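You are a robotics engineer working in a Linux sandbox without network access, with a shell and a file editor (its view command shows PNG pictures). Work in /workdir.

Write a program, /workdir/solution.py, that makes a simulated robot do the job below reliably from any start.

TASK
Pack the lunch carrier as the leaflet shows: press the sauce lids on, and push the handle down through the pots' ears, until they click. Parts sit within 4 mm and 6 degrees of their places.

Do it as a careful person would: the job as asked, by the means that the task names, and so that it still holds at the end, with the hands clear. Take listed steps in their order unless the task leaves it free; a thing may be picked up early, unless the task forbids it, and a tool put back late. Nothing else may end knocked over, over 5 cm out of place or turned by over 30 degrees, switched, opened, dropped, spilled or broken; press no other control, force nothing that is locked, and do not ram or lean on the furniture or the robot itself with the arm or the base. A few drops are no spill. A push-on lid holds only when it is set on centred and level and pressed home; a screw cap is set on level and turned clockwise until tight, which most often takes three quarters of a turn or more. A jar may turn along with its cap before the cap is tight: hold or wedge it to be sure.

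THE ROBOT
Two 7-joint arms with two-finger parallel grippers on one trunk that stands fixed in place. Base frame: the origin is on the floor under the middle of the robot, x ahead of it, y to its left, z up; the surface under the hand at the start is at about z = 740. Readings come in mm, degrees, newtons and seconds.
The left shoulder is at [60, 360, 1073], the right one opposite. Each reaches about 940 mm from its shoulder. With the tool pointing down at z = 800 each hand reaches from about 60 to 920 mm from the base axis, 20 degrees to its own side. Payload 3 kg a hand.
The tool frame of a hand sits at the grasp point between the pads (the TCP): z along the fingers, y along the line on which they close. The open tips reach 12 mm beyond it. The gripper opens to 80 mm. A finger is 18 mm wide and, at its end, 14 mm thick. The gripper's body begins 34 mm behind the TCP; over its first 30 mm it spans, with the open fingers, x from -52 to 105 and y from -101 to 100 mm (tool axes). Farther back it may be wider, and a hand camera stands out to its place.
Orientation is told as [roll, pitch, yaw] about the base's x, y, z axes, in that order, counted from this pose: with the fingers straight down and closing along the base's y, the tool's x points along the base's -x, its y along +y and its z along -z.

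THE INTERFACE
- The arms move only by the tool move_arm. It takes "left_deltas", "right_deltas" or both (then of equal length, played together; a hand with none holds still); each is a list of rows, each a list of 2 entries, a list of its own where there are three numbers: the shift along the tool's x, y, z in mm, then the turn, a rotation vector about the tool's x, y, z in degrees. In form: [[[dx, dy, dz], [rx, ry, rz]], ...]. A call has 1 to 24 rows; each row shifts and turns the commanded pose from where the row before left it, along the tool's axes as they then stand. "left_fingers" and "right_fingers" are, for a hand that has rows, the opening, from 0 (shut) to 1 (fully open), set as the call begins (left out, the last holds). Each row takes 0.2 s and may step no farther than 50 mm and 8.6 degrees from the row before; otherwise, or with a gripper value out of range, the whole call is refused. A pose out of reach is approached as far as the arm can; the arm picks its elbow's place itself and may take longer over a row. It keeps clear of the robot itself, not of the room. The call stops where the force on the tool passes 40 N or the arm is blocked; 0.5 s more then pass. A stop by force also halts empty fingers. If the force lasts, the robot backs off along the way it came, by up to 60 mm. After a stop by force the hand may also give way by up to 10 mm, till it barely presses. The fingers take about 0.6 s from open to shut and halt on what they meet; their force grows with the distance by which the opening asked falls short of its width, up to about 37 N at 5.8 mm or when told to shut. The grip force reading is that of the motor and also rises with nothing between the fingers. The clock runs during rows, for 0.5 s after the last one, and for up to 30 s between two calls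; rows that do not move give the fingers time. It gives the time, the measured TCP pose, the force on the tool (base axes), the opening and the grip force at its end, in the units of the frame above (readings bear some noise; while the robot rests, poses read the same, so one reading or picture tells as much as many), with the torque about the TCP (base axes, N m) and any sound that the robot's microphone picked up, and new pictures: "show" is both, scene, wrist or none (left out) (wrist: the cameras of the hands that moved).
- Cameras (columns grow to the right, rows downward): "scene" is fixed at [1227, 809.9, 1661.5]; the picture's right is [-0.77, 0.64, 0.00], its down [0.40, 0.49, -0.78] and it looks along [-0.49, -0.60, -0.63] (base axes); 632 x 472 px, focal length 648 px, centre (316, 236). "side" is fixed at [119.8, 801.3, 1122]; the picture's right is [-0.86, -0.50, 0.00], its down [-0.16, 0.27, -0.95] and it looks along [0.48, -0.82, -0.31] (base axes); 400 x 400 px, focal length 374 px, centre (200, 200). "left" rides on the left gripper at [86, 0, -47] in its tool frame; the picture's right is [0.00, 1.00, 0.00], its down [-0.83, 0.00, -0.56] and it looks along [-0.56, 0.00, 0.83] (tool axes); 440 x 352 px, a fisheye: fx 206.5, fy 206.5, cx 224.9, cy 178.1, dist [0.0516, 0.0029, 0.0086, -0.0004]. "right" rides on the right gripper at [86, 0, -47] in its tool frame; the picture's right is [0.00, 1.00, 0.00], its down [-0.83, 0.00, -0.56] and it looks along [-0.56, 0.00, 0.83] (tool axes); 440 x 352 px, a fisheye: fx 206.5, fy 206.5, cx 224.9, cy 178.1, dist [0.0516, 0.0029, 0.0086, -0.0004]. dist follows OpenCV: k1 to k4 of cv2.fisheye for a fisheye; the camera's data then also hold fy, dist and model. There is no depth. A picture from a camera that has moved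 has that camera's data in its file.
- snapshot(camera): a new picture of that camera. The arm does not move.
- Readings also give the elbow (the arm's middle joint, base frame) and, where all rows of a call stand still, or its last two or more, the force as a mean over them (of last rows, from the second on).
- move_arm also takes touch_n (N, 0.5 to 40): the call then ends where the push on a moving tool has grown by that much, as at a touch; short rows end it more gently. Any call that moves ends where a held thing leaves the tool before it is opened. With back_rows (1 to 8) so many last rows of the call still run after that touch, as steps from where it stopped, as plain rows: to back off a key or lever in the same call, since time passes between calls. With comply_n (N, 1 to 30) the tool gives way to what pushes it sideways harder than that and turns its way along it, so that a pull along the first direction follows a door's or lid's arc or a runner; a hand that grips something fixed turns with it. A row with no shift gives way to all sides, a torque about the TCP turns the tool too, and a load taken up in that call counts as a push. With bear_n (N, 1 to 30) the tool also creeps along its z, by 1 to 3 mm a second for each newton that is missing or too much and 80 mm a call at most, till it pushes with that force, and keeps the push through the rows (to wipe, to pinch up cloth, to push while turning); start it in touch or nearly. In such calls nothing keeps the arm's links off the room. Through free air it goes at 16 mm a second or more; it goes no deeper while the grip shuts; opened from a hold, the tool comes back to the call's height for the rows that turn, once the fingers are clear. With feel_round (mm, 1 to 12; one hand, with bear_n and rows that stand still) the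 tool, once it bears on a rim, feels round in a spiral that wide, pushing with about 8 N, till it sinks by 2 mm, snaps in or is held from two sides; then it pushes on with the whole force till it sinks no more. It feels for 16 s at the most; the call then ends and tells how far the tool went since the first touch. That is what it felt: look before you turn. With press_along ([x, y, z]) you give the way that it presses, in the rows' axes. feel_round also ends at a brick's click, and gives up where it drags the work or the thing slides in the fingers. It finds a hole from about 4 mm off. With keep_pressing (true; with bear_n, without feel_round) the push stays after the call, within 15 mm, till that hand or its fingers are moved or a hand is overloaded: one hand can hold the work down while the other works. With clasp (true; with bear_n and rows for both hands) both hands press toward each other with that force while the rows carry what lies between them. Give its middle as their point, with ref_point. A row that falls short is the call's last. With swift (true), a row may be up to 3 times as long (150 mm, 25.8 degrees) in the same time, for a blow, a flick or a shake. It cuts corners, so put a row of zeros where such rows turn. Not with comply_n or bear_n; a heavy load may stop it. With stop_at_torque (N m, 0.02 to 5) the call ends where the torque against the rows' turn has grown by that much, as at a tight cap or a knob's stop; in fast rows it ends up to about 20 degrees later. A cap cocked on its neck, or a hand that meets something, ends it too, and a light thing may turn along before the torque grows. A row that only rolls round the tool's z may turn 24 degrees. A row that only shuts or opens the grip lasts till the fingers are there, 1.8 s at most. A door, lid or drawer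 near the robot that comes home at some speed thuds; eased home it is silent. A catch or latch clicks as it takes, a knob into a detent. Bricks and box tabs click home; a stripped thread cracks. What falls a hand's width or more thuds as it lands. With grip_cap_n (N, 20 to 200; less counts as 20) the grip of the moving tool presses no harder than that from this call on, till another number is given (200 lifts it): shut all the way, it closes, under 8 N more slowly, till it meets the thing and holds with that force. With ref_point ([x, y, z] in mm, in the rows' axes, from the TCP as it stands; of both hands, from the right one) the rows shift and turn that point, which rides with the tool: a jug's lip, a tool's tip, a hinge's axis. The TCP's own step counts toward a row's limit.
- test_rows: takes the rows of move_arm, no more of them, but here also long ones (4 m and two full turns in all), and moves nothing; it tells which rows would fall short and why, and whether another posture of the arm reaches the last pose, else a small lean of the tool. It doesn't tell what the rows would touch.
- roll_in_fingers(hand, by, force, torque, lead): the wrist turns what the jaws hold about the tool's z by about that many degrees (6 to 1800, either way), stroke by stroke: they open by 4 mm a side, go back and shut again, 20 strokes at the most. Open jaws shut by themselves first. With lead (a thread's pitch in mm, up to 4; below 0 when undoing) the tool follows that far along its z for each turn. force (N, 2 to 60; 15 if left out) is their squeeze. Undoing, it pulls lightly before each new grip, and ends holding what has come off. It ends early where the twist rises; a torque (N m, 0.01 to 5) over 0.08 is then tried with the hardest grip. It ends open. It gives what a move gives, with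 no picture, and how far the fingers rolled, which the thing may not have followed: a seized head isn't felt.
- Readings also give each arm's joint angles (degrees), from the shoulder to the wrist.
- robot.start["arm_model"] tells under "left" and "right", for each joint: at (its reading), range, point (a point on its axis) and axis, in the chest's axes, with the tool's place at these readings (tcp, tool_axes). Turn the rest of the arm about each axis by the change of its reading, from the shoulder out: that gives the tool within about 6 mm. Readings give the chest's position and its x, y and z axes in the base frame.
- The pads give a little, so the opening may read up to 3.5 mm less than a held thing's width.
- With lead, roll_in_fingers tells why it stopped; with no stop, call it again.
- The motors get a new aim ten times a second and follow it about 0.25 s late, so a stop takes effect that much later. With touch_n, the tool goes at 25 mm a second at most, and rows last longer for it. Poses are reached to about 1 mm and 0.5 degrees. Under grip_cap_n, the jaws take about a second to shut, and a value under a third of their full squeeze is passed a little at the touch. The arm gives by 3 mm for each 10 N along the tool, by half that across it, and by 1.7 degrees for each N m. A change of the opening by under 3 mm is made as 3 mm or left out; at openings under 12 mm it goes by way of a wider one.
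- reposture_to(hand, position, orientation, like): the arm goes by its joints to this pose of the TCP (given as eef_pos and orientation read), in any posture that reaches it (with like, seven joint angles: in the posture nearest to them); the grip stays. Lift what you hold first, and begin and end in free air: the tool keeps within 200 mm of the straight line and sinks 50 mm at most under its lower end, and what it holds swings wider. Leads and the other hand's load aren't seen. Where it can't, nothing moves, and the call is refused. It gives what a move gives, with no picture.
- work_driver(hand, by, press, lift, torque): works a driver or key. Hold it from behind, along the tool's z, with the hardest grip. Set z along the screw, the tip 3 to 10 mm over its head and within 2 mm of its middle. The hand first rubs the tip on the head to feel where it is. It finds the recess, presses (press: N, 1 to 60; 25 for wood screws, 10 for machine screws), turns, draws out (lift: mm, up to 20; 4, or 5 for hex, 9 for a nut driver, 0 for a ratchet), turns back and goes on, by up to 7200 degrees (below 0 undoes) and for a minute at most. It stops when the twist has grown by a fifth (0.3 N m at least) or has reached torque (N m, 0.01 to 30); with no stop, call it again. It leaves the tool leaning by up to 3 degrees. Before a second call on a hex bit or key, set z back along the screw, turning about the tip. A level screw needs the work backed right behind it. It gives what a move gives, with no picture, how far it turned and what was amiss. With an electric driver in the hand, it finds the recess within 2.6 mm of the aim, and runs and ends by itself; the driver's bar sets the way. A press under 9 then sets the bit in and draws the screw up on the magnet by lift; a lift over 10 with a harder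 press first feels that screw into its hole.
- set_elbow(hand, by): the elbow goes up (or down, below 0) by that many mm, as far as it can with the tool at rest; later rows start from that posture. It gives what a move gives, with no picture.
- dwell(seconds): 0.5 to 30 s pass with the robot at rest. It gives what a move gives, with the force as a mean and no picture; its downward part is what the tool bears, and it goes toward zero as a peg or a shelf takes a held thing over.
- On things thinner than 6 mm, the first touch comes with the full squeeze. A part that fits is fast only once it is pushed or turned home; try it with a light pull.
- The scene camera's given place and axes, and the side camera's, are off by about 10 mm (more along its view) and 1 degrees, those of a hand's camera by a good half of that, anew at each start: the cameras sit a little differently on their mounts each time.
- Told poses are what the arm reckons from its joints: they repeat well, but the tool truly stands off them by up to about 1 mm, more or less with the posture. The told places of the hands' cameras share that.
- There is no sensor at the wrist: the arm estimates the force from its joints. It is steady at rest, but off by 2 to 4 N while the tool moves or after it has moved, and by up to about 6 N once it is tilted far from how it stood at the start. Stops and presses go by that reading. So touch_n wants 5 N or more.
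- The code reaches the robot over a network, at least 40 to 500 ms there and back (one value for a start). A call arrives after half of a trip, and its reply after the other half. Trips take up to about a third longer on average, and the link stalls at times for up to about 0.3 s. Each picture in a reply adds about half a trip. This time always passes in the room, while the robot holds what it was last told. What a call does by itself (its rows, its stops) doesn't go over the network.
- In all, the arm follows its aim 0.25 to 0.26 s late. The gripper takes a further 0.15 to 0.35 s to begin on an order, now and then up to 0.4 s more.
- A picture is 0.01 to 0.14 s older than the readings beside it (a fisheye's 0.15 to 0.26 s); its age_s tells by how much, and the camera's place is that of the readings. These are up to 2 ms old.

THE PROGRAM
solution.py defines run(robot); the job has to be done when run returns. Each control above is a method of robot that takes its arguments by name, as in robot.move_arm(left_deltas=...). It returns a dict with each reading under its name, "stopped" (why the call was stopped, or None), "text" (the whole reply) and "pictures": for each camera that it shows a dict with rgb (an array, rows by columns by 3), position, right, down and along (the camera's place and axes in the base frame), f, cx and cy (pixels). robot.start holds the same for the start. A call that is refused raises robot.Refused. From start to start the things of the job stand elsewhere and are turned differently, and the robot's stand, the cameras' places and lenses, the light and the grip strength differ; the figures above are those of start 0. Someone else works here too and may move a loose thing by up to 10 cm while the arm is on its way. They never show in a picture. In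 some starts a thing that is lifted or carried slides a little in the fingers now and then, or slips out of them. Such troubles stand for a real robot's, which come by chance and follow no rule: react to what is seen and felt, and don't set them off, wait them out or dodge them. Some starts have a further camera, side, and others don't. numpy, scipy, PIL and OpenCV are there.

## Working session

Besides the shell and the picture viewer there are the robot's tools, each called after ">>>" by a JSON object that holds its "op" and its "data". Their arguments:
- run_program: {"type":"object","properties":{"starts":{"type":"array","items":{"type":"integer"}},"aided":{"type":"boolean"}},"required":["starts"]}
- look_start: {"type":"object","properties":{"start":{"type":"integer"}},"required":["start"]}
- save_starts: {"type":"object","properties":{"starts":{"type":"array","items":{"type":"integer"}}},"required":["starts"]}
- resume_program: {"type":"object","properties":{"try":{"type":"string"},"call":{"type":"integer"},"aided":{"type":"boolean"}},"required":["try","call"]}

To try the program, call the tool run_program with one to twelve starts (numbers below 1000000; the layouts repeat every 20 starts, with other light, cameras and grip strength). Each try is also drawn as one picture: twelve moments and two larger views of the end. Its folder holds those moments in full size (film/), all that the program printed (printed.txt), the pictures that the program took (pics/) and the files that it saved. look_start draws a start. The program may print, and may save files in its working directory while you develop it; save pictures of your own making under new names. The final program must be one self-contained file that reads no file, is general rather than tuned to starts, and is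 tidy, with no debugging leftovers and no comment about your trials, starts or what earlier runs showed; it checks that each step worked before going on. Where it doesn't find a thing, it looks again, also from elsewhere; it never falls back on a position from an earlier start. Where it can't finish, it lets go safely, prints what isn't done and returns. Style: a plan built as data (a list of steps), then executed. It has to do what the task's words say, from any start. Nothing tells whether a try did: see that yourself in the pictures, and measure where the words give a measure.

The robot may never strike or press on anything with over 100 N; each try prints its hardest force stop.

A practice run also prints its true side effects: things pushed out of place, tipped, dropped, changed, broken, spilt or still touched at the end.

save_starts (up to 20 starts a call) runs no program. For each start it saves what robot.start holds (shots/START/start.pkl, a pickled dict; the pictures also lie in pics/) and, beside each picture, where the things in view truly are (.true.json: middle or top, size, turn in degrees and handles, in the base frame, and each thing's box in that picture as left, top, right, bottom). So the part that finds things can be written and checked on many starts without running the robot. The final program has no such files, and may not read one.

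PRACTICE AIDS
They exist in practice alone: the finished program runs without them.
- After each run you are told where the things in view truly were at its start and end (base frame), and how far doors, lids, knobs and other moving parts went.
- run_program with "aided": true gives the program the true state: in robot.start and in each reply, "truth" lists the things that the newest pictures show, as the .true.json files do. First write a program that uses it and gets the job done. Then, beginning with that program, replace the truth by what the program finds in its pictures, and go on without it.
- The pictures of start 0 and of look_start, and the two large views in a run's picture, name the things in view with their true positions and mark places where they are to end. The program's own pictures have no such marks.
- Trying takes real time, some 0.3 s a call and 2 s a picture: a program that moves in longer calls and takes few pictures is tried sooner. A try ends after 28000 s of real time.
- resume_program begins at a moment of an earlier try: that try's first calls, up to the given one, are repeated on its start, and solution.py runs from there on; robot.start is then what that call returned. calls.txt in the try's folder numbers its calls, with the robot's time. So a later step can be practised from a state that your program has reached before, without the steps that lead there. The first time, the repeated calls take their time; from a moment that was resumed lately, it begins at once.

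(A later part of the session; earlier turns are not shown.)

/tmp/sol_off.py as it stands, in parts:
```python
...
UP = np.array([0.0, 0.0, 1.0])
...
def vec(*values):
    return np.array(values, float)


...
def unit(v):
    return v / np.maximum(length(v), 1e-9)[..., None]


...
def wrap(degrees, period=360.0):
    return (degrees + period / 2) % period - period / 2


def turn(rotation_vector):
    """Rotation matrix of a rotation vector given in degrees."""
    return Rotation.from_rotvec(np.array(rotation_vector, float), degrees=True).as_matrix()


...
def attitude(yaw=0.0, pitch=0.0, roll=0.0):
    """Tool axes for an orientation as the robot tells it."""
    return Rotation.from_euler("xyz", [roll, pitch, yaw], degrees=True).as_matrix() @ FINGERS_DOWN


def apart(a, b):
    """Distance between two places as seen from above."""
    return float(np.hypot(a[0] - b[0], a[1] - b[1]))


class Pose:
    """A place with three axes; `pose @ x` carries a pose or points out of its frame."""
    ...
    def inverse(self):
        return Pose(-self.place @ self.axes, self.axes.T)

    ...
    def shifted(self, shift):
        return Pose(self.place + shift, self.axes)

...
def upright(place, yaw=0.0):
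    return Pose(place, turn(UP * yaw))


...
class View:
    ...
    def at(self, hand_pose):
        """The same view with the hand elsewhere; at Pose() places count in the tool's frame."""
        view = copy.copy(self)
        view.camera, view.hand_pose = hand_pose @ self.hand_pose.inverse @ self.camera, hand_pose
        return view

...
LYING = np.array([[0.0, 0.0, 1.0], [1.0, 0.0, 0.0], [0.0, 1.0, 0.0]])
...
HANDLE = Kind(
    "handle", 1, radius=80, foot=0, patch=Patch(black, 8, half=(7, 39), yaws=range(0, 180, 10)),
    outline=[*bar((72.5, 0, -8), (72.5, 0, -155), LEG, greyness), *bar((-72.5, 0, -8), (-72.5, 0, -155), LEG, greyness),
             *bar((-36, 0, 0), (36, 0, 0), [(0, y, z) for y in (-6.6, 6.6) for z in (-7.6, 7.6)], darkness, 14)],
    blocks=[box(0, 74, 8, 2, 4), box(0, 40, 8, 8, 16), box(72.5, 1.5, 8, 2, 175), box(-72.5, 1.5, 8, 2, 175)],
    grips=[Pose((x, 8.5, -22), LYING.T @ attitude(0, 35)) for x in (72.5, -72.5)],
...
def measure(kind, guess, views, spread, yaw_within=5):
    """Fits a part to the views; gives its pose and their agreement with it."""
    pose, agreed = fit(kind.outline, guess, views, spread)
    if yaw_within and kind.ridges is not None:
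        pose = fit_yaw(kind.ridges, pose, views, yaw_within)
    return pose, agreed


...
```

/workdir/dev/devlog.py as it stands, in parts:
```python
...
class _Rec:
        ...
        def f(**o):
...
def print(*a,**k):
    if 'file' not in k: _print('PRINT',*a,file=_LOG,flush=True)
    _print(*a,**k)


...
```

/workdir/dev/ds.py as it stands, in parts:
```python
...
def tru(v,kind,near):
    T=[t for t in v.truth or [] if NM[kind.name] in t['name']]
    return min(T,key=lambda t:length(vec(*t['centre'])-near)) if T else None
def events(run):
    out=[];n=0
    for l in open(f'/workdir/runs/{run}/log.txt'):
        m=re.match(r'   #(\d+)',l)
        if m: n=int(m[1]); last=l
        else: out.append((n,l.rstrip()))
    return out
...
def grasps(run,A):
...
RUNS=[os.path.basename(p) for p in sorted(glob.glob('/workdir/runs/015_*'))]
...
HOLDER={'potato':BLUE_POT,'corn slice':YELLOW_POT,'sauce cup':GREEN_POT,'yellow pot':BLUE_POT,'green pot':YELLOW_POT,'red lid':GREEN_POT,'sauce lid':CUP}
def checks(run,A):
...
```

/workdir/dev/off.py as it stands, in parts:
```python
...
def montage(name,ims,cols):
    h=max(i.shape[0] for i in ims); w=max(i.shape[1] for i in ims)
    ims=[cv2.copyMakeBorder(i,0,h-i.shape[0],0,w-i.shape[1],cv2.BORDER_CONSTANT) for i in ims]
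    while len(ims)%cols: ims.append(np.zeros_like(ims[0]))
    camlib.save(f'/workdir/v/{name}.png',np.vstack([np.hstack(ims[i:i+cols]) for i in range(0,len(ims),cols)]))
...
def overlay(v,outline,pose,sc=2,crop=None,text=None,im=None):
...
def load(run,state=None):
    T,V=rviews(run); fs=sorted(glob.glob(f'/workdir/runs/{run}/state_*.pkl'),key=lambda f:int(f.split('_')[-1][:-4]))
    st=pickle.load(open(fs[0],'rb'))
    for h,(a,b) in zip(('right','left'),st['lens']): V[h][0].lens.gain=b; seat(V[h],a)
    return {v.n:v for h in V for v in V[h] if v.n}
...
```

View /workdir/v/a.png

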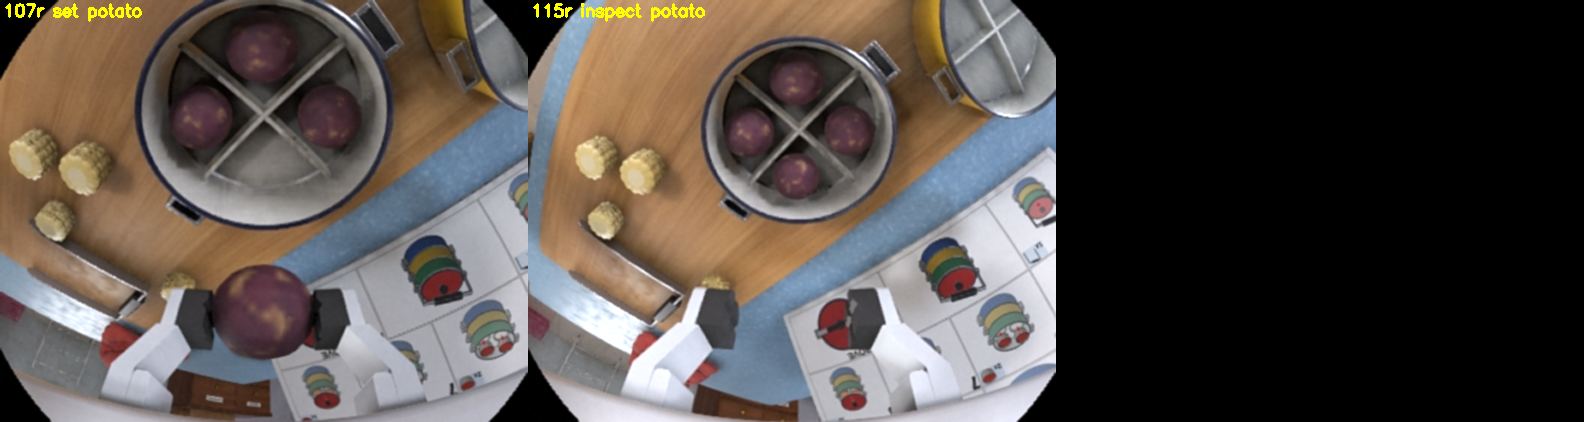

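```bash
cd /workdir/dev; cat > t4.py <<'EOF'
from ds import *
for run in RUNS:
    A=load(run); R={n:r for n,_,_,r in rec.load(run)}; ev=events(run)
    for c in checks(run,A):
        kind=c['kind']
        if not kind.wall: continue
        nl=max(n for n,l in ev if l.startswith('LOWER') and n<c['n']); nh=max(n for n,l in ev if l.startswith('HOLD') and n<nl)
        v=A[nh]; h=v.hand; r=R[nl]; P=Pose(r[h+'_eef_pos'],attitude(*r[h+'_orientation'][::-1]))
        t=tru(v,kind,v.hand_pose.place); q=v.hand_pose.inverse@vec(*t['centre']); rel=P@q
        h0=tru(v,HOLDER[kind.name],c['end']); pm=vec(*c['h']['centre'])-vec(*h0['centre'])
        rad=unit((P.place-c['end'])*[1,1,0]); B=np.stack([rad,np.cross(UP,rad)],1)
        print(run[-3:],c['n'],h[0],kind.name[0],'U' if c['used'] else '-','R' if c['regrip'] else '-','held-est',((rel-c['isat'])@B).round(1),'holder-est',((vec(*h0['centre'])-c['end'])@B).round(1),'is-end',((c['isat']-c['end'])@B).round(1),'let go',((vec(*c['t']['centre'])-rel)@B).round(1),'pm',pm[:2],'final',((vec(*c['t']['centre'])-vec(*c['h']['centre']))@B).round(1),round(wrap(c['t']['yaw']-c['h']['yaw'],180)),'est',(turn(UP*c['h']['yaw'])@c['est']@B).round(1))
EOF
python3 t4.py; cd ..; grep -v '^   #' runs/015_start103/log.txt | sed -n '/take.*handle/,$p' | grep -v 'STATE\|TAG set\|TAG inspect\|SCENE' | cut -c1-170
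```

```text
101 134 r y - - held-est [-0.2 -0.3] holder-est [-0.6 -0.1] is-end [-0.3  0.7] let go [0.6 0.3] pm [0. 0.] final [0.7 0.7] 1 est [-0.8  1.3]
101 229 r g U - held-est [0.7 1. ] holder-est [-0.9 -0.4] is-end [-0.2 -0.3] let go [-0.3 -0.1] pm [0. 0.] final [1.1 0.9] 3 est [-1.3 -0.6]
101 248 r g - R held-est [ 0.4 -1.1] holder-est [-1.4 -0.3] is-end [-0.4  0. ] let go [-0.4 -0.2] pm [0. 0.] final [ 1. -1.] 1 est [-1.   1.4]
103 134 r y U - held-est [-1.4 -2.3] holder-est [0.5 0.5] is-end [-0.  1.] let go [-0.1 -0.3] pm [0. 1.] final [-1.4 -1.4] 2 est [2.3 2.6]
103 153 r y U R held-est [ 0.5 -0.7] holder-est [ 0.3 -0.1] is-end [ 0.3 -0.3] let go [ 0.6 -0. ] pm [0. 0.] final [ 1.1 -0.9] -1 est [-1.3  2.2]
103 172 r y - R held-est [ 0.7 -1.2] holder-est [0.4 0.2] is-end [ 0.1 -0.8] let go [-0.4  0.3] pm [0. 0.] final [ 0. -2.] 2 est [-0.6  2.6]
103 268 r g U - held-est [ 1.2 -0.3] holder-est [0.4 0.6] is-end [-0.3 -0.5] let go [0.5 0.4] pm [0. 0.] final [ 1. -1.] -1 est [-1.   1.6]
103 287 r g U R held-est [-1.6 -1.5] holder-est [0.  0.3] is-end [0.4 0.2] let go [0.1 0.7] pm [0. 0.] final [-1.1 -0.9] 4 est [1.1 2. ]
103 306 r g - R held-est [ 0.7 -1.6] holder-est [0.2 0.4] is-end [-0.6  0. ] let go [0. 1.] pm [0. 0.] final [-0.1 -1. ] 2 est [-0.6  1.9]
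106 154 r y - - held-est [ 0.9 -1.6] holder-est [-0.3  0.5] is-end [-0.1 -0.1] let go [0.3 0.8] pm [-1.  0.] final [ 0.7 -0.7] 1 est [-0.3  1.2]
108 134 r y U - held-est [ 1.3 -2. ] holder-est [0.6 0.6] is-end [-0.1  0.8] let go [ 0.1 -0.3] pm [0. 0.] final [ 0.7 -2.1] 0 est [ 0.5 -2. ]
108 153 r y U R held-est [0.8 0.3] holder-est [ 0.5 -0.8] is-end [-0.5 -0.6] let go [ 0.2 -0.5] pm [0. 0.] final [0. 0.] 2 est [ 0.4 -1.1]
108 172 r y U R held-est [ 0.4 -0.1] holder-est [ 0.6 -0.7] is-end [-0.1  0.1] let go [-0.8  0.2] pm [0. 0.] final [-1.1  0.9] -7 est [-0.5 -0.5]
108 191 r y - R held-est [ 0.2 -0.6] holder-est [ 1.1 -0.6] is-end [-0.4  0. ] let go [-0.8 -0. ] pm [0. 0.] final [-2.  0.] 1 est [-1. -1.]
108 407 r g - - held-est [-0.5 -1.3] holder-est [ 0.1 -0.8] is-end [-0.4 -0.1] let go [-0.1 -0.4] pm [0. 0.] final [-1. -1.] 2 est [-1.5 -1.8]
108 426 r g - R held-est [-0.2 -0.9] holder-est [ 0.8 -0. ] is-end [-0.5 -0.4] let go [-0.5  0.3] pm [0. 0.] final [-2. -1.] 1 est [-1.6 -1.8]
108 445 r g - R held-est [-0.1 -1.8] holder-est [ 0.2 -0.7] is-end [-0.6 -0.2] let go [-0.1  0.3] pm [0. 0.] final [-1. -1.] 2 est [-1.5 -1.9]
109 259 l y - - held-est [ 0.9 -0.7] holder-est [ 2.9 -0.5] is-end [-0.4 -0. ] let go [-0.4  0.7] pm [ 1. -1.] final [-1.4  0.2] 1 est [2.5 0.9]
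109 280 l y - R held-est [0.3 0.9] holder-est [2.6 0.5] is-end [-0.8 -0.6] let go [0.3 0.6] pm [ 1. -1.] final [-1.4  0.2] -1 est [ 2.4 -0.8]
109 301 l y - R held-est [0.9 1.4] holder-est [2.3 0.3] is-end [-0.8 -0.7] let go [0.3 0.7] pm [ 1. -1.] final [-0.6  0.8] -1 est [ 2.3 -0.8]
110 134 r y - - held-est [0.5 1.3] holder-est [-0.3  0.4] is-end [-0.2 -0.1] let go [ 0.1 -0.1] pm [0. 0.] final [0.7 0.7] 0 est [0.1 0.4]
111 158 r y U - held-est [-1.3 -1.8] holder-est [ 0.9 -1. ] is-end [0.3 0.6] let go [0.5 0.2] pm [0. 0.] final [-1.4 -0. ] 0 est [1.3 1.4]
111 177 r y - R held-est [ 0.1 -0.7] holder-est [ 1.2 -0.2] is-end [-0.2 -0.1] let go [ 0.3 -0.4] pm [0. 0.] final [-1. -1.] 2 est [1.1 1.7]
111 196 r y - R held-est [-0. -1.] holder-est [ 1.2 -0.3] is-end [-0.1  0. ] let go [ 0.3 -0.3] pm [0. 0.] final [-1. -1.] 2 est [0.5 1.9]
114 136 l y - - held-est [-0.9 -0.7] holder-est [-0.2  1.2] is-end [0. 0.] let go [0.7 0.5] pm [0. 0.] final [-0.  -1.4] 0 est [0.3 1.6]
119 171 r y - - held-est [ 0.5 -0.9] holder-est [1. 1.] is-end [-0.3 -0.4] let go [0.1 0.2] pm [1. 0.] final [ 0.  -1.4] 2 est [-0.8 -2.1]
119 190 r y U R held-est [1.2 1.2] holder-est [ 1.4 -0.4] is-end [-0.   0.1] let go [ 0.2 -0.7] pm [0. 0.] final [-0.  1.] -1 est [0.2 0.6]
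119 209 r y U R held-est [1.3 1.2] holder-est [ 1.5 -0.4] is-end [-0.3  0.1] let go [-0.5  0.3] pm [0. 0.] final [-1.  2.] -1 est [-0.2  1.4]
TAG take right cost 26 handle[ 681.  -434.1  756. ]y90.0t90.0 pick [ 659.  -361.6  764.5]rpy[ 0. 35. -0.] put [626.8 -23.3 922.5]rpy[ -0. -55.   4.]
TOOK True handle[ 679.6 -434.   756. ]y90.0t90.0
HOLD handle slide(tool) [-12.9   0.5   7.1] rot [-0.4  0.2 -0.5] agree 0.81 used True
FOLLOW True red lid[640.  -92.5 883.1]y95.5t0.0 moved [-1.2 -0.2] 0.0 agree 0.65 | true-est [ 1.  -0.5 -0.6] tilt 0
LOWER short 115.8 end [638.8 -95.3 944.5]y93.8t0.0 is [ 638.3  -95.  1060.1]y93.7t0.2
THREAD short 115.9 is [ 639.7  -99.5 1060.4]y93.9t0.1
HOLD handle slide(tool) [-12.2   0.6   7. ] rot [-0.4  0.4 -0.3] agree 0.75 used True
FOLLOW True red lid[639.6 -91.7 883.1]y95.5t0.0 moved [-0.4  0.7] 0.0 agree 0.67 | true-est [ 1.4 -2.3 -0.6] tilt 0
LOWER short 115.1 end [638.4 -94.5 944.5]y93.8t0.0 is [ 638.6  -93.4 1059.4]y94.1t0.2
THREAD short 115.3 is [ 639.3  -98.1 1060. ]y94.1t0.4
HOLD handle slide(tool) [-13.1   0.6   7.1] rot [-0.2  0.7 -0.3] agree 0.83 used True
FOLLOW True red lid[639.7 -92.8 883.1]y95.5t0.0 moved [ 0.1 -1. ] 0.0 agree 0.67 | true-est [ 1.3 -1.2 -0.6] tilt 0
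LOWER short 115.4 end [638.5 -95.5 944.5]y93.8t0.0 is [ 639.   -95.3 1059.9]y93.9t0.1
THREAD short 115.8 is [ 638.2  -99.5 1060.2]y93.6t0.2
PRINT the handle pushed down through the ears: the handle does not go down to its place
TAG aside [ 679.6 -434.   756. ]y90.0t90.0
LOWER short -1.7 end [ 679.6 -434.   756. ]y90.0t90.0 is [ 680.2 -434.5  754.4]y90.1t90.0
TAG survey handle
FOLLOW True red lid[640.  -92.8 883.1]y95.3t0.0 moved [ 0.3 -0.1] -0.3 agree 0.74 | true-est [ 1.  -1.2 -0.6] tilt 0
TAG take right cost 26 handle[ 673.6 -434.6  756. ]y89.9t90.0 pick [ 651.7 -362.1  764.5]rpy[-0. 35. -0.] put [625.8 -23.7 922.5]rpy[ -0. -55.   4.]
TOOK True handle[ 673.6 -433.4  756. ]y90.2t90.0
HOLD handle slide(tool) [-11.9   0.7   7.2] rot [-0.5 -0.2 -0.7] agree 0.84 used True
FOLLOW True red lid[640.1 -92.4 883.1]y95.3t0.0 moved [0.1 0.4] 0.0 agree 0.64 | true-est [ 0.9 -1.6 -0.6] tilt 0
LOWER short 114.6 end [638.8 -95.2 944.5]y93.5t0.0 is [ 639.3  -93.7 1059.7]y93.8t0.5
THREAD short 114.6 is [ 638.9  -99.6 1058.5]y93.3t0.4
HOLD handle slide(tool) [-12.8   0.2   7.4] rot [-0.5  0.7 -0.5] agree 0.80 used True
FOLLOW True red lid[640.1 -92.8 883.1]y95.3t0.0 moved [-0.  -0.3] 0.0 agree 0.69 | true-est [ 0.9 -1.2 -0.6] tilt 0
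LOWER short 115.2 end [638.8 -95.5 944.5]y93.5t0.0 is [ 638.7  -94.6 1060.2]y93.7t0.4
THREAD short 115.4 is [ 639.2  -98.9 1060. ]y93.3t0.2
HOLD handle slide(tool) [-12.3   0.5   7.4] rot [-0.4  0.  -0.5] agree 0.85 used True
FOLLOW True red lid[639.7 -92.4 883.1]y95.3t0.0 moved [-0.3  0.3] 0.0 agree 0.65 | true-est [ 1.3 -1.6 -0.6] tilt 0
LOWER short 114.8 end [638.5 -95.2 944.5]y93.5t0.0 is [ 638.5  -95.9 1058.5]y93.6t0.6
THREAD short 114.6 is [ 639.8  -98.9 1058.5]y93.7t0.6
PRINT the handle pushed down through the ears: the handle does not go down to its place
TAG aside [ 673.6 -433.4  756. ]y90.2t90.0
LOWER short -2.2 end [ 673.6 -433.4  756. ]y90.2t90.0 is [ 674.3 -433.   753.7]y90.2t89.8
TAG survey handle
FOLLOW True red lid[639.9 -92.6 883.1]y95.3t0.0 moved [ 0.2 -0.1] 0.0 agree 0.72 | true-est [ 1.1 -1.4 -0.6] tilt 0
TAG take right cost 25 handle[ 667.7 -434.2  756. ]y89.4t90.0 pick [ 646.5 -361.5  764.5]rpy[ 0. 35. -1.] put [625.8 -23.5 922.5]rpy[ -0. -55.   4.]
TOOK True handle[ 668.  -433.5  756. ]y89.5t90.0
HOLD handle slide(tool) [-12.5   0.7   7.8] rot [-0.6  0.2 -0.6] agree 0.81 used True
FOLLOW True red lid[640.2 -92.6 883.1]y95.3t0.0 moved [ 0.3 -0.1] 0.0 agree 0.69 | true-est [ 0.8 -1.4 -0.6] tilt 0
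LOWER short 115.0 end [638.9 -95.4 944.5]y93.5t0.0 is [ 638.9  -95.3 1059.6]y93.6t0.3
THREAD short 115.0 is [ 639.2  -99.7 1059.5]y93.5t0.1
HOLD handle slide(tool) [-12.7   0.7   7.8] rot [-0.5  0.3 -0.5] agree 0.84 used True
FOLLOW True red lid[640.1 -92.8 883.1]y95.3t0.0 moved [-0.1 -0.2] 0.0 agree 0.65 | true-est [ 0.9 -1.2 -0.6] tilt 0
LOWER short 115.2 end [638.8 -95.5 944.5]y93.5t0.0 is [ 639.2  -95.8 1059.7]y93.5t0.2
THREAD short 115.1 is [ 639.5  -99.1 1059.8]y93.8t0.2
HOLD handle slide(tool) [-12.9   0.7   7.9] rot [-0.5  0.4 -0.4] agree 0.83 used True
FOLLOW True red lid[639.9 -92.7 883.1]y95.3t0.0 moved [-0.2  0.1] 0.0 agree 0.63 | true-est [ 1.1 -1.3 -0.6] tilt 0
LOWER short 115.0 end [638.7 -95.5 944.5]y93.5t0.0 is [ 638.9  -95.7 1059.4]y93.6t0.1
THREAD short 115.2 is [ 638.5  -99.9 1059.1]y93.5t0.4
PRINT the handle pushed down through the ears: the handle does not go down to its place
TAG aside [ 668.  -433.5  756. ]y89.5t90.0
LOWER short -1.8 end [ 668.  -433.5  756. ]y89.5t90.0 is [ 667.5 -434.   754.3]y89.4t89.8
TAG survey handle
FOLLOW True red lid[640.  -92.9 883.1]y95.0t0.0 moved [ 0.1 -0.2] -0.2 agree 0.73 | true-est [ 1.  -1.1 -0.6] tilt 0
TAG take right cost 25 handle[ 662.4 -434.3  756. ]y89.2t90.0 pick [ 641.4 -361.5  764.5]rpy[ 0. 35. -1.] put [626.2 -23.7 922.5]rpy[ -0. -55.   3.]
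TOOK True handle[ 662.3 -433.6  756. ]y89.2t90.0
HOLD handle slide(tool) [-1.2 -0.   1. ] rot [-0.1  0.4 -0. ] agree 0.83 used False
FOLLOW True red lid[640.3 -93.  883.1]y95.0t0.0 moved [ 0.3 -0.1] 0.0 agree 0.67 | true-est [ 0.7 -1.  -0.6] tilt 0
LOWER short -1.6 end [639.1 -95.7 944.5]y93.3t0.0 is [639.8 -94.9 943.1]y93.3t0.2
THREAD short -1.6 is [639.8 -94.9 943.1]y93.3t0.2
CHECK handle err [ 1.4 -1.1 -0.6]y0.6t7.4 agree 0.39
INSPECT True
TAG press
PRESS True z 964.7
PRINT The lunch carrier is packed.
cpu 39.2
```

```bash
cd /workdir/dev; cat > t5.py <<'EOF'
from ds import *
ims=[]
for run,idx in (('015_start103',(0,3)),('015_start101',(0,))):
    A=load(run); G=[g for g in grasps(run,A) if g['kind'] is HANDLE]
    for i in idx:
        g=G[i]; f=g['first']; pose=upright(g['pose'].place,g['pose'].yaw-90)@Pose(axes=LYING); held=f.hand_pose.inverse@pose
        held=held.shifted((0,72.5*np.sign(held.place[1])-held.place[1],0))
        for v in (f,g['later'][0][0]):
            p,a=measure(HANDLE,held,[v.at(Pose())],HANDLE.play,8)
            im=overlay(v,HANDLE.outline,v.hand_pose@p,1.6,text=f'{v.n} {(p.place-held.place).round(1)} {a:.2f}'); ims.append(im)
montage('a',ims,2)
EOF
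python3 t5.py
```

```text
(no output)
```

View /workdir/v/a.png

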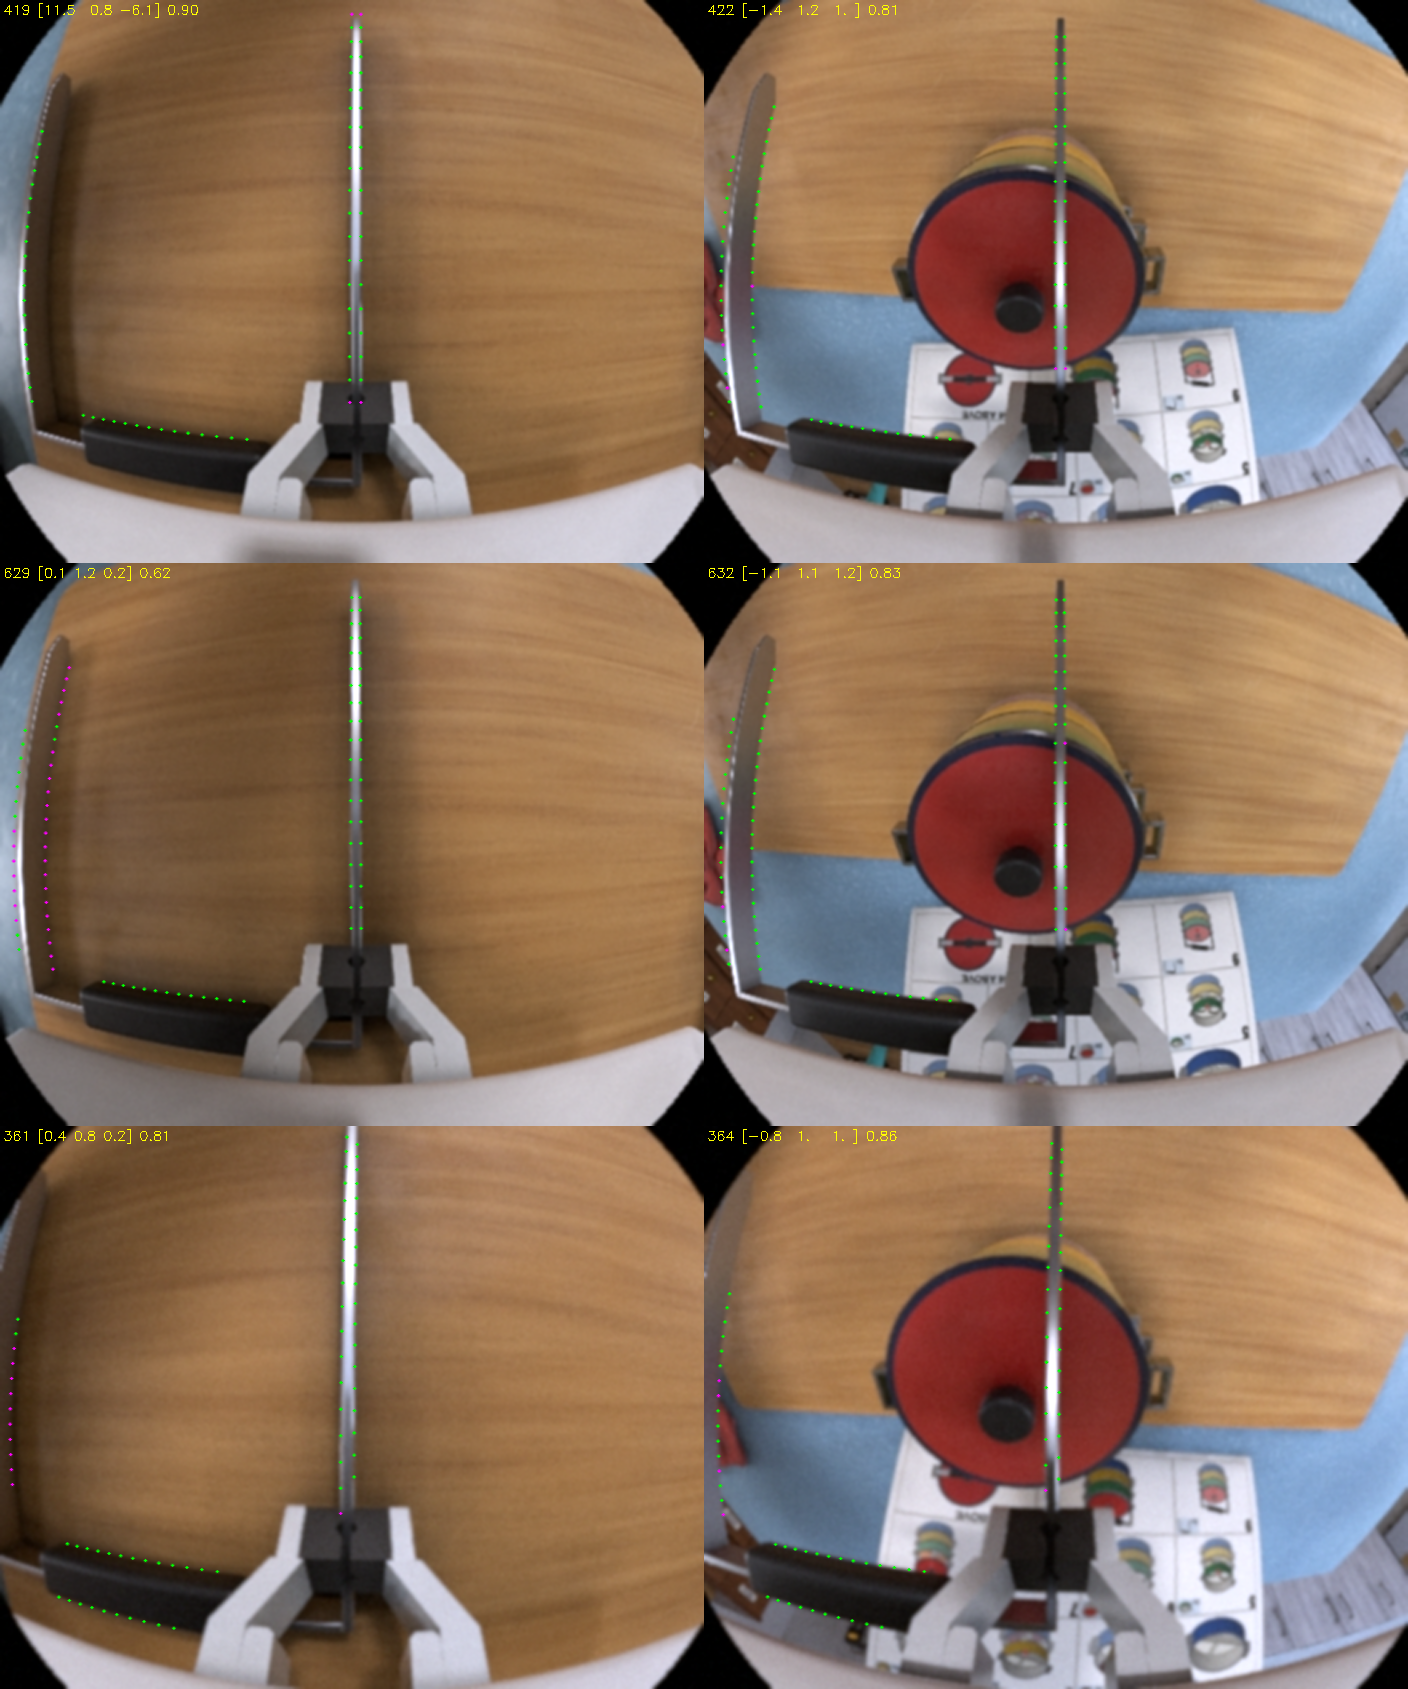

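```bash
cd /workdir; f(){ grep -v '^   #' runs/015_start$1/log.txt | grep -v 'STATE\|TAG set\|TAG inspect\|SCENE\|FOLLOW True\|INSPECT True' | sed 's/ rot \[0. 0. 0.\]//; s/  */ /g' | cut -c1-150; }; f 109 | sed -n '1,52p'; echo; f 108 | sed -n '/take.*handle/,$p' | head -8; cd dev; cat > t6.py <<'EOF'
from ds import *
for run in RUNS:
    A=load(run); last={}
    for n in sorted(A):
        v=A[n]
        for t in v.truth or []:
            c=vec(*t['centre']); k=t['name']
            if k in last and apart(c,last[k][1])>8 and c[2]<775 and last[k][1][2]<775 and n-last[k][0]<12 and apart(v.hand_pose.place,c)>0: print(run[-3:],k,last[k][0],n,last[k][1],c,v.tag[:30])
            last[k]=n,c
print([t['name'] for t in A[min(A)].truth])
EOF
python3 t6.py | head -30
```

```text
TAG begin
TAG take right cost 52 potato[ 598.7 -249.3 747.8]y-0.0t0.0 pick [ 595.2 -249.3 772.3]rpy[-0. -7. 0.] put [627.3 -29.7 777.2]rpy[-0. -7. 55.]
TOOK True potato[ 597.1 -249.1 748.2]y0.0t0.0 | true-est [-0.1 -0.9 24.4] tilt 0
HOLD potato slide(tool) [ 0.7 -1. -0.3] agree 0.94 used False | true-est [ 1.4 -0.5 0.4] tilt 0
LOWER short -0.1 end [628.2 -26.6 752.7]y55.3t0.2 is [628.5 -26.3 760.6]y55.1t0.1
CHECK potato err [ 1.1 -1.1 0.3]y0.0t0.0 agree 0.85 | true-est [-0.4 0.5 -0.4] tilt 0
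TAG take right cost 59 potato[ 673.8 -244.3 748.1]y-0.0t0.0 pick [ 672.9 -241. 772.6]rpy[ -0. 7. 105.] put [634.9 -77.8 777.2]rpy[ -0. 7. 145.]
TOOK True potato[ 674.3 -244.1 748.2]y105.0t0.0 | true-est [ 0.7 -0.9 25.4] tilt 1
HOLD potato slide(tool) [0.6 1. 0.1] agree 0.81 used False | true-est [ 0.5 -0.3 0.3] tilt 1
LOWER short -0.5 end [637.4 -79.3 752.7]y145.2t0.2 is [637.5 -79.8 760.2]y145.5t0.3
CHECK potato err [ 0.7 0.8 -0.1]y0.0t0.0 agree 0.66 | true-est [ 0.1 -1.2 -0. ] tilt 0
TAG take right cost 53 potato[ 646.9 -175.4 748. ]y0.0t0.0 pick [ 647.8 -178.7 772.5]rpy[ -0. -7. 105.] put [577.7 -38. 777. ]rpy[ -0. -7. 145.]
TOOK True potato[ 646.5 -175.6 748.1]y105.0t0.0 | true-est [ 0.5 1.6 25.5] tilt 2
HOLD potato slide(tool) [ 1. 0.3 -0.3] agree 0.76 used False | true-est [-0.6 1.2 0.1] tilt 2
LOWER short -0.7 end [575. -35.9 752.5]y145.0t0.2 is [575.4 -36. 759.8]y145.2t0.3
CHECK potato err [0.4 1.2 0.8]y0.0t0.0 agree 0.90 | true-est [-0.1 1.1 -0.7] tilt 0
TAG take right cost 14 potato[ 828.5 -345.7 740. ]y0.0t0.0 pick [ 825.5 -347.4 764.5]rpy[ 0. -14. 30.] put [452. 7.2 772.5]rpy[ 0. -14. 30.]
TOOK True potato[ 827.1 -344.4 740.2]y30.0t0.0 | true-est [-1.1 -0.6 25.4] tilt 162
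TAG aside [455. 9. 748.]y30.0t0.0
LOWER short 0.5 end [455. 9. 748.]y30.0t0.0 is [454.9 9. 748.5]y30.0t0.1
TAG take right cost 56 potato[454.9 9. 748.5]y30.0t0.1 pick [451.5 8.1 773. ]rpy[ -0. 7. -165.] put [586.5 -86.6 777. ]rpy[-0. 7. 55.]
TOOK True potato[454.2 8.1 748.2]y-165.0t0.0 | true-est [-0.3 -0.1 25.4] tilt 162
HOLD potato slide(tool) [-1. -1.5 -0.5] agree 0.77 used False | true-est [2.2 0. 0.5] tilt 161
LOWER short 0.2 end [585.1 -89.2 752.5]y55.3t0.2 is [585.9 -89.4 760.7]y55.3t0.2
CHECK potato err [2.8 0.2 1.4]y0.0t0.0 agree 0.62 | true-est [-0.9 -0.5 -0.3] tilt 162
INSPECT False
TAG take right cost 111 potato[587.9 -88.5 752.5]y10.5t0.0 pick [589.9 -85.6 785. ]rpy[ 0. 7. 55.] put [587.1 -86.4 785. ]rpy[-0. 7. 55.]
TOOK True potato[587.3 -89.4 755. ]y55.5t0.0 | true-est [ 1.7 0.4 23.6] tilt 166
HOLD potato slide(tool) [ 0.3 0.2 -0.1] agree 0.81 used False | true-est [ 1.7 -0.8 -2.6] tilt 166
LOWER short 3.5 end [585.4 -89. 752.5]y55.5t0.2 is [586.2 -88.4 756. ]y55.5t0.2
HOLD potato slide(tool) [0.4 0.3 0.2] agree 0.76 used False | true-est [ 1. -0.5 -1.9] tilt 166
LOWER short 3.5 end [585.5 -89.1 752.5]y55.5t0.2 is [585.5 -89.6 756. ]y55.4t0.4
HOLD potato slide(tool) [0.4 0.2 0.4] agree 0.79 used False | true-est [ 1.1 -0.9 -2.3] tilt 167
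LOWER short 3.6 end [585.6 -89. 752.5]y55.5t0.2 is [585.8 -88.9 756.1]y55.4t0.0
PRINT a potato into each quarter of the blue pot: the potato does not go down to its place
TAG aside [ 655. -191. 748.]y105.0t0.0
LOWER short 3.3 end [ 655. -191. 748.]y105.0t0.0 is [ 655.4 -190.5 751.3]y105.1t0.3
TAG survey potato
TAG take right cost 58 potato[ 657.1 -193.2 748.2]y0.0t0.0 pick [ 656.1 -189.8 772.7]rpy[ -0. 7. 105.] put [588.2 -87.1 777. ]rpy[-0. 7. 55.]
TOOK True potato[ 656. -192.1 748.1]y105.0t0.0 | true-est [ 1. 1.1 25.5] tilt 163
HOLD potato slide(tool) [-0.3 0.4 -0.6] agree 0.75 used False | true-est [ 1.9 -0.1 0.7] tilt 162
LOWER short 0.1 end [585.4 -89. 752.5]y55.3t0.2 is [585.2 -88.5 760.6]y55.0t0.1
CHECK potato err [2. 0.6 1.1]y0.0t0.0 agree 0.63 | true-est [-0.2 0.4 -0. ] tilt 162
TAG take left cost 7 yellow pot[685.1 124.4 748.2]y-90.0t0.1 pick [639.7 78.9 790.3]rpy[ -0. 0. -45.] put [553.8 -21.5 835. ]rpy[ 0. 0. -124.]
TOOK True yellow pot[685.9 124.2 748. ]y89.9t0.1 | true-est [ 0. -1.2 24. ] tilt 1 yaw -2.9
HOLD yellow pot slide(tool) [ 3. -1. -1.3] rot [ 1.4 0.4 -2.8] agree 0.56 used True | true-est [-2.1 -3.3 -1.5] tilt 1 yaw -5.4
LOWER short 4.1 end [608. -59.8 793.1]y10.5t0.2 is [608.5 -60.9 797.7]y10.4t0.6
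HOLD yellow pot slide(tool) [ 2.8 -0.4 -0.6] rot [ 1. -1. -1.] agree 0.55 used True | true-est [-3.7 -3.7 -1.1] tilt 1 yaw -4.6
LOWER short 4.4 end [608. -59.9 793.1]y10.5t0.2 is [608.2 -60.6 797.9]y10.6t0.4
HOLD yellow pot slide(tool) [ 1.3 -0.9 -0.7] rot [ 0.6 -1.7 -2.3] agree 0.50 used True | true-est [-2.4 -3.4 -1.2] tilt 1 yaw -5.8
LOWER short 4.5 end [607.9 -59.9 793.1]y10.5t0.2 is [608.3 -59.9 797.7]y10.5t0.2
PRINT the yellow pot onto the blue one: the yellow pot does not go down to its place

TAG take right cost 28 handle[ 684.6 -604. 756. ]y90.1t90.0 pick [ 662.5 -531.5 764.5]rpy[ 0. 35. 0.] put [ 629.4 -183.5 922.8]rpy[ 0. -55. 2.]
TOOK True handle[ 684.9 -603.5 756. ]y90.2t90.0
HOLD handle slide(tool) [-1.6 -0.2 1.9] rot [-0.4 2.2 -0.2] agree 0.86 used True
LOWER short 110.2 end [ 640.3 -255.2 944.8]y92.0t0.0 is [ 639.4 -254.7 1055.3]y92.0t0.4
THREAD short 0.1 is [ 640.2 -254.9 944.8]y91.9t0.1
CHECK handle err [ 1.8 3. -1.7]y0.2t8.3 agree 0.37
TAG press
PRESS False z 964.5
101 boiled potato 3 3 [ 816. -444.  756.] [ 718. -294.  764.] begin
101 corn cob slice 3 3 [ 779. -367.  753.] [ 550. -280.  761.] begin
101 boiled potato 3 3 [ 718. -294.  764.] [ 647. -225.  764.] begin
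101 corn cob slice 3 3 [ 550. -280.  761.] [ 499. -195.  761.] begin
101 boiled potato 3 3 [ 647. -225.  764.] [ 646. -293.  764.] begin
101 corn cob slice 3 3 [ 499. -195.  761.] [ 491. -324.  761.] begin
101 chilli sauce cup 3 3 [526. 342. 759.] [560. 210. 762.] begin
101 sauce cup lid 3 3 [447. 331. 749.] [629. 331. 752.] begin
101 boiled potato 3 5 [ 646. -293.  764.] [ 816. -444.  756.] begin
101 corn cob slice 3 5 [ 491. -324.  761.] [ 779. -367.  753.] begin
101 boiled potato 5 5 [ 816. -444.  756.] [ 718. -294.  764.] begin
101 corn cob slice 5 5 [ 779. -367.  753.] [ 550. -280.  761.] begin
101 boiled potato 5 5 [ 718. -294.  764.] [ 647. -225.  764.] begin
101 corn cob slice 5 5 [ 550. -280.  761.] [ 499. -195.  761.] begin
101 boiled potato 5 5 [ 647. -225.  764.] [ 646. -293.  764.] begin
101 corn cob slice 5 5 [ 499. -195.  761.] [ 491. -324.  761.] begin
101 chilli sauce cup 3 5 [560. 210. 762.] [526. 342. 759.] begin
101 chilli sauce cup 5 5 [526. 342. 759.] [560. 210. 762.] begin
101 sauce cup lid 3 5 [629. 331. 752.] [447. 331. 749.] begin
101 sauce cup lid 5 5 [447. 331. 749.] [629. 331. 752.] begin
101 boiled potato 5 7 [ 646. -293.  764.] [ 816. -444.  756.] begin
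101 corn cob slice 5 7 [ 491. -324.  761.] [ 779. -367.  753.] begin
101 boiled potato 7 7 [ 816. -444.  756.] [ 718. -294.  764.] begin
101 corn cob slice 7 7 [ 779. -367.  753.] [ 550. -280.  761.] begin
101 boiled potato 7 7 [ 718. -294.  764.] [ 647. -225.  764.] begin
101 corn cob slice 7 7 [ 550. -280.  761.] [ 499. -195.  761.] begin
101 boiled potato 7 7 [ 647. -225.  764.] [ 646. -293.  764.] begin
101 corn cob slice 7 7 [ 499. -195.  761.] [ 491. -324.  761.] begin
101 chilli sauce cup 5 7 [560. 210. 762.] [526. 342. 759.] begin
101 chilli sauce cup 7 7 [526. 342. 759.] [560. 210. 762.] beginTraceback (most recent call last):
  File "/workdir/dev/t6.py", line 8, in <module>
    if k in last and apart(c,last[k][1])>8 and c[2]<775 and last[k][1][2]<775 and n-last[k][0]<12 and apart(v.hand_pose.place,c)>0: print(run[-3:],k,last[k][0],n,last[k][1],c,v.tag[:30])
                                                                                                                                    ~~~~~^^^^^^^^^^^^^^^^^^^^^^^^^^^^^^^^^^^^^^^^^^^^^^^^^
BrokenPipeError: [Errno 32] Broken pipe
```

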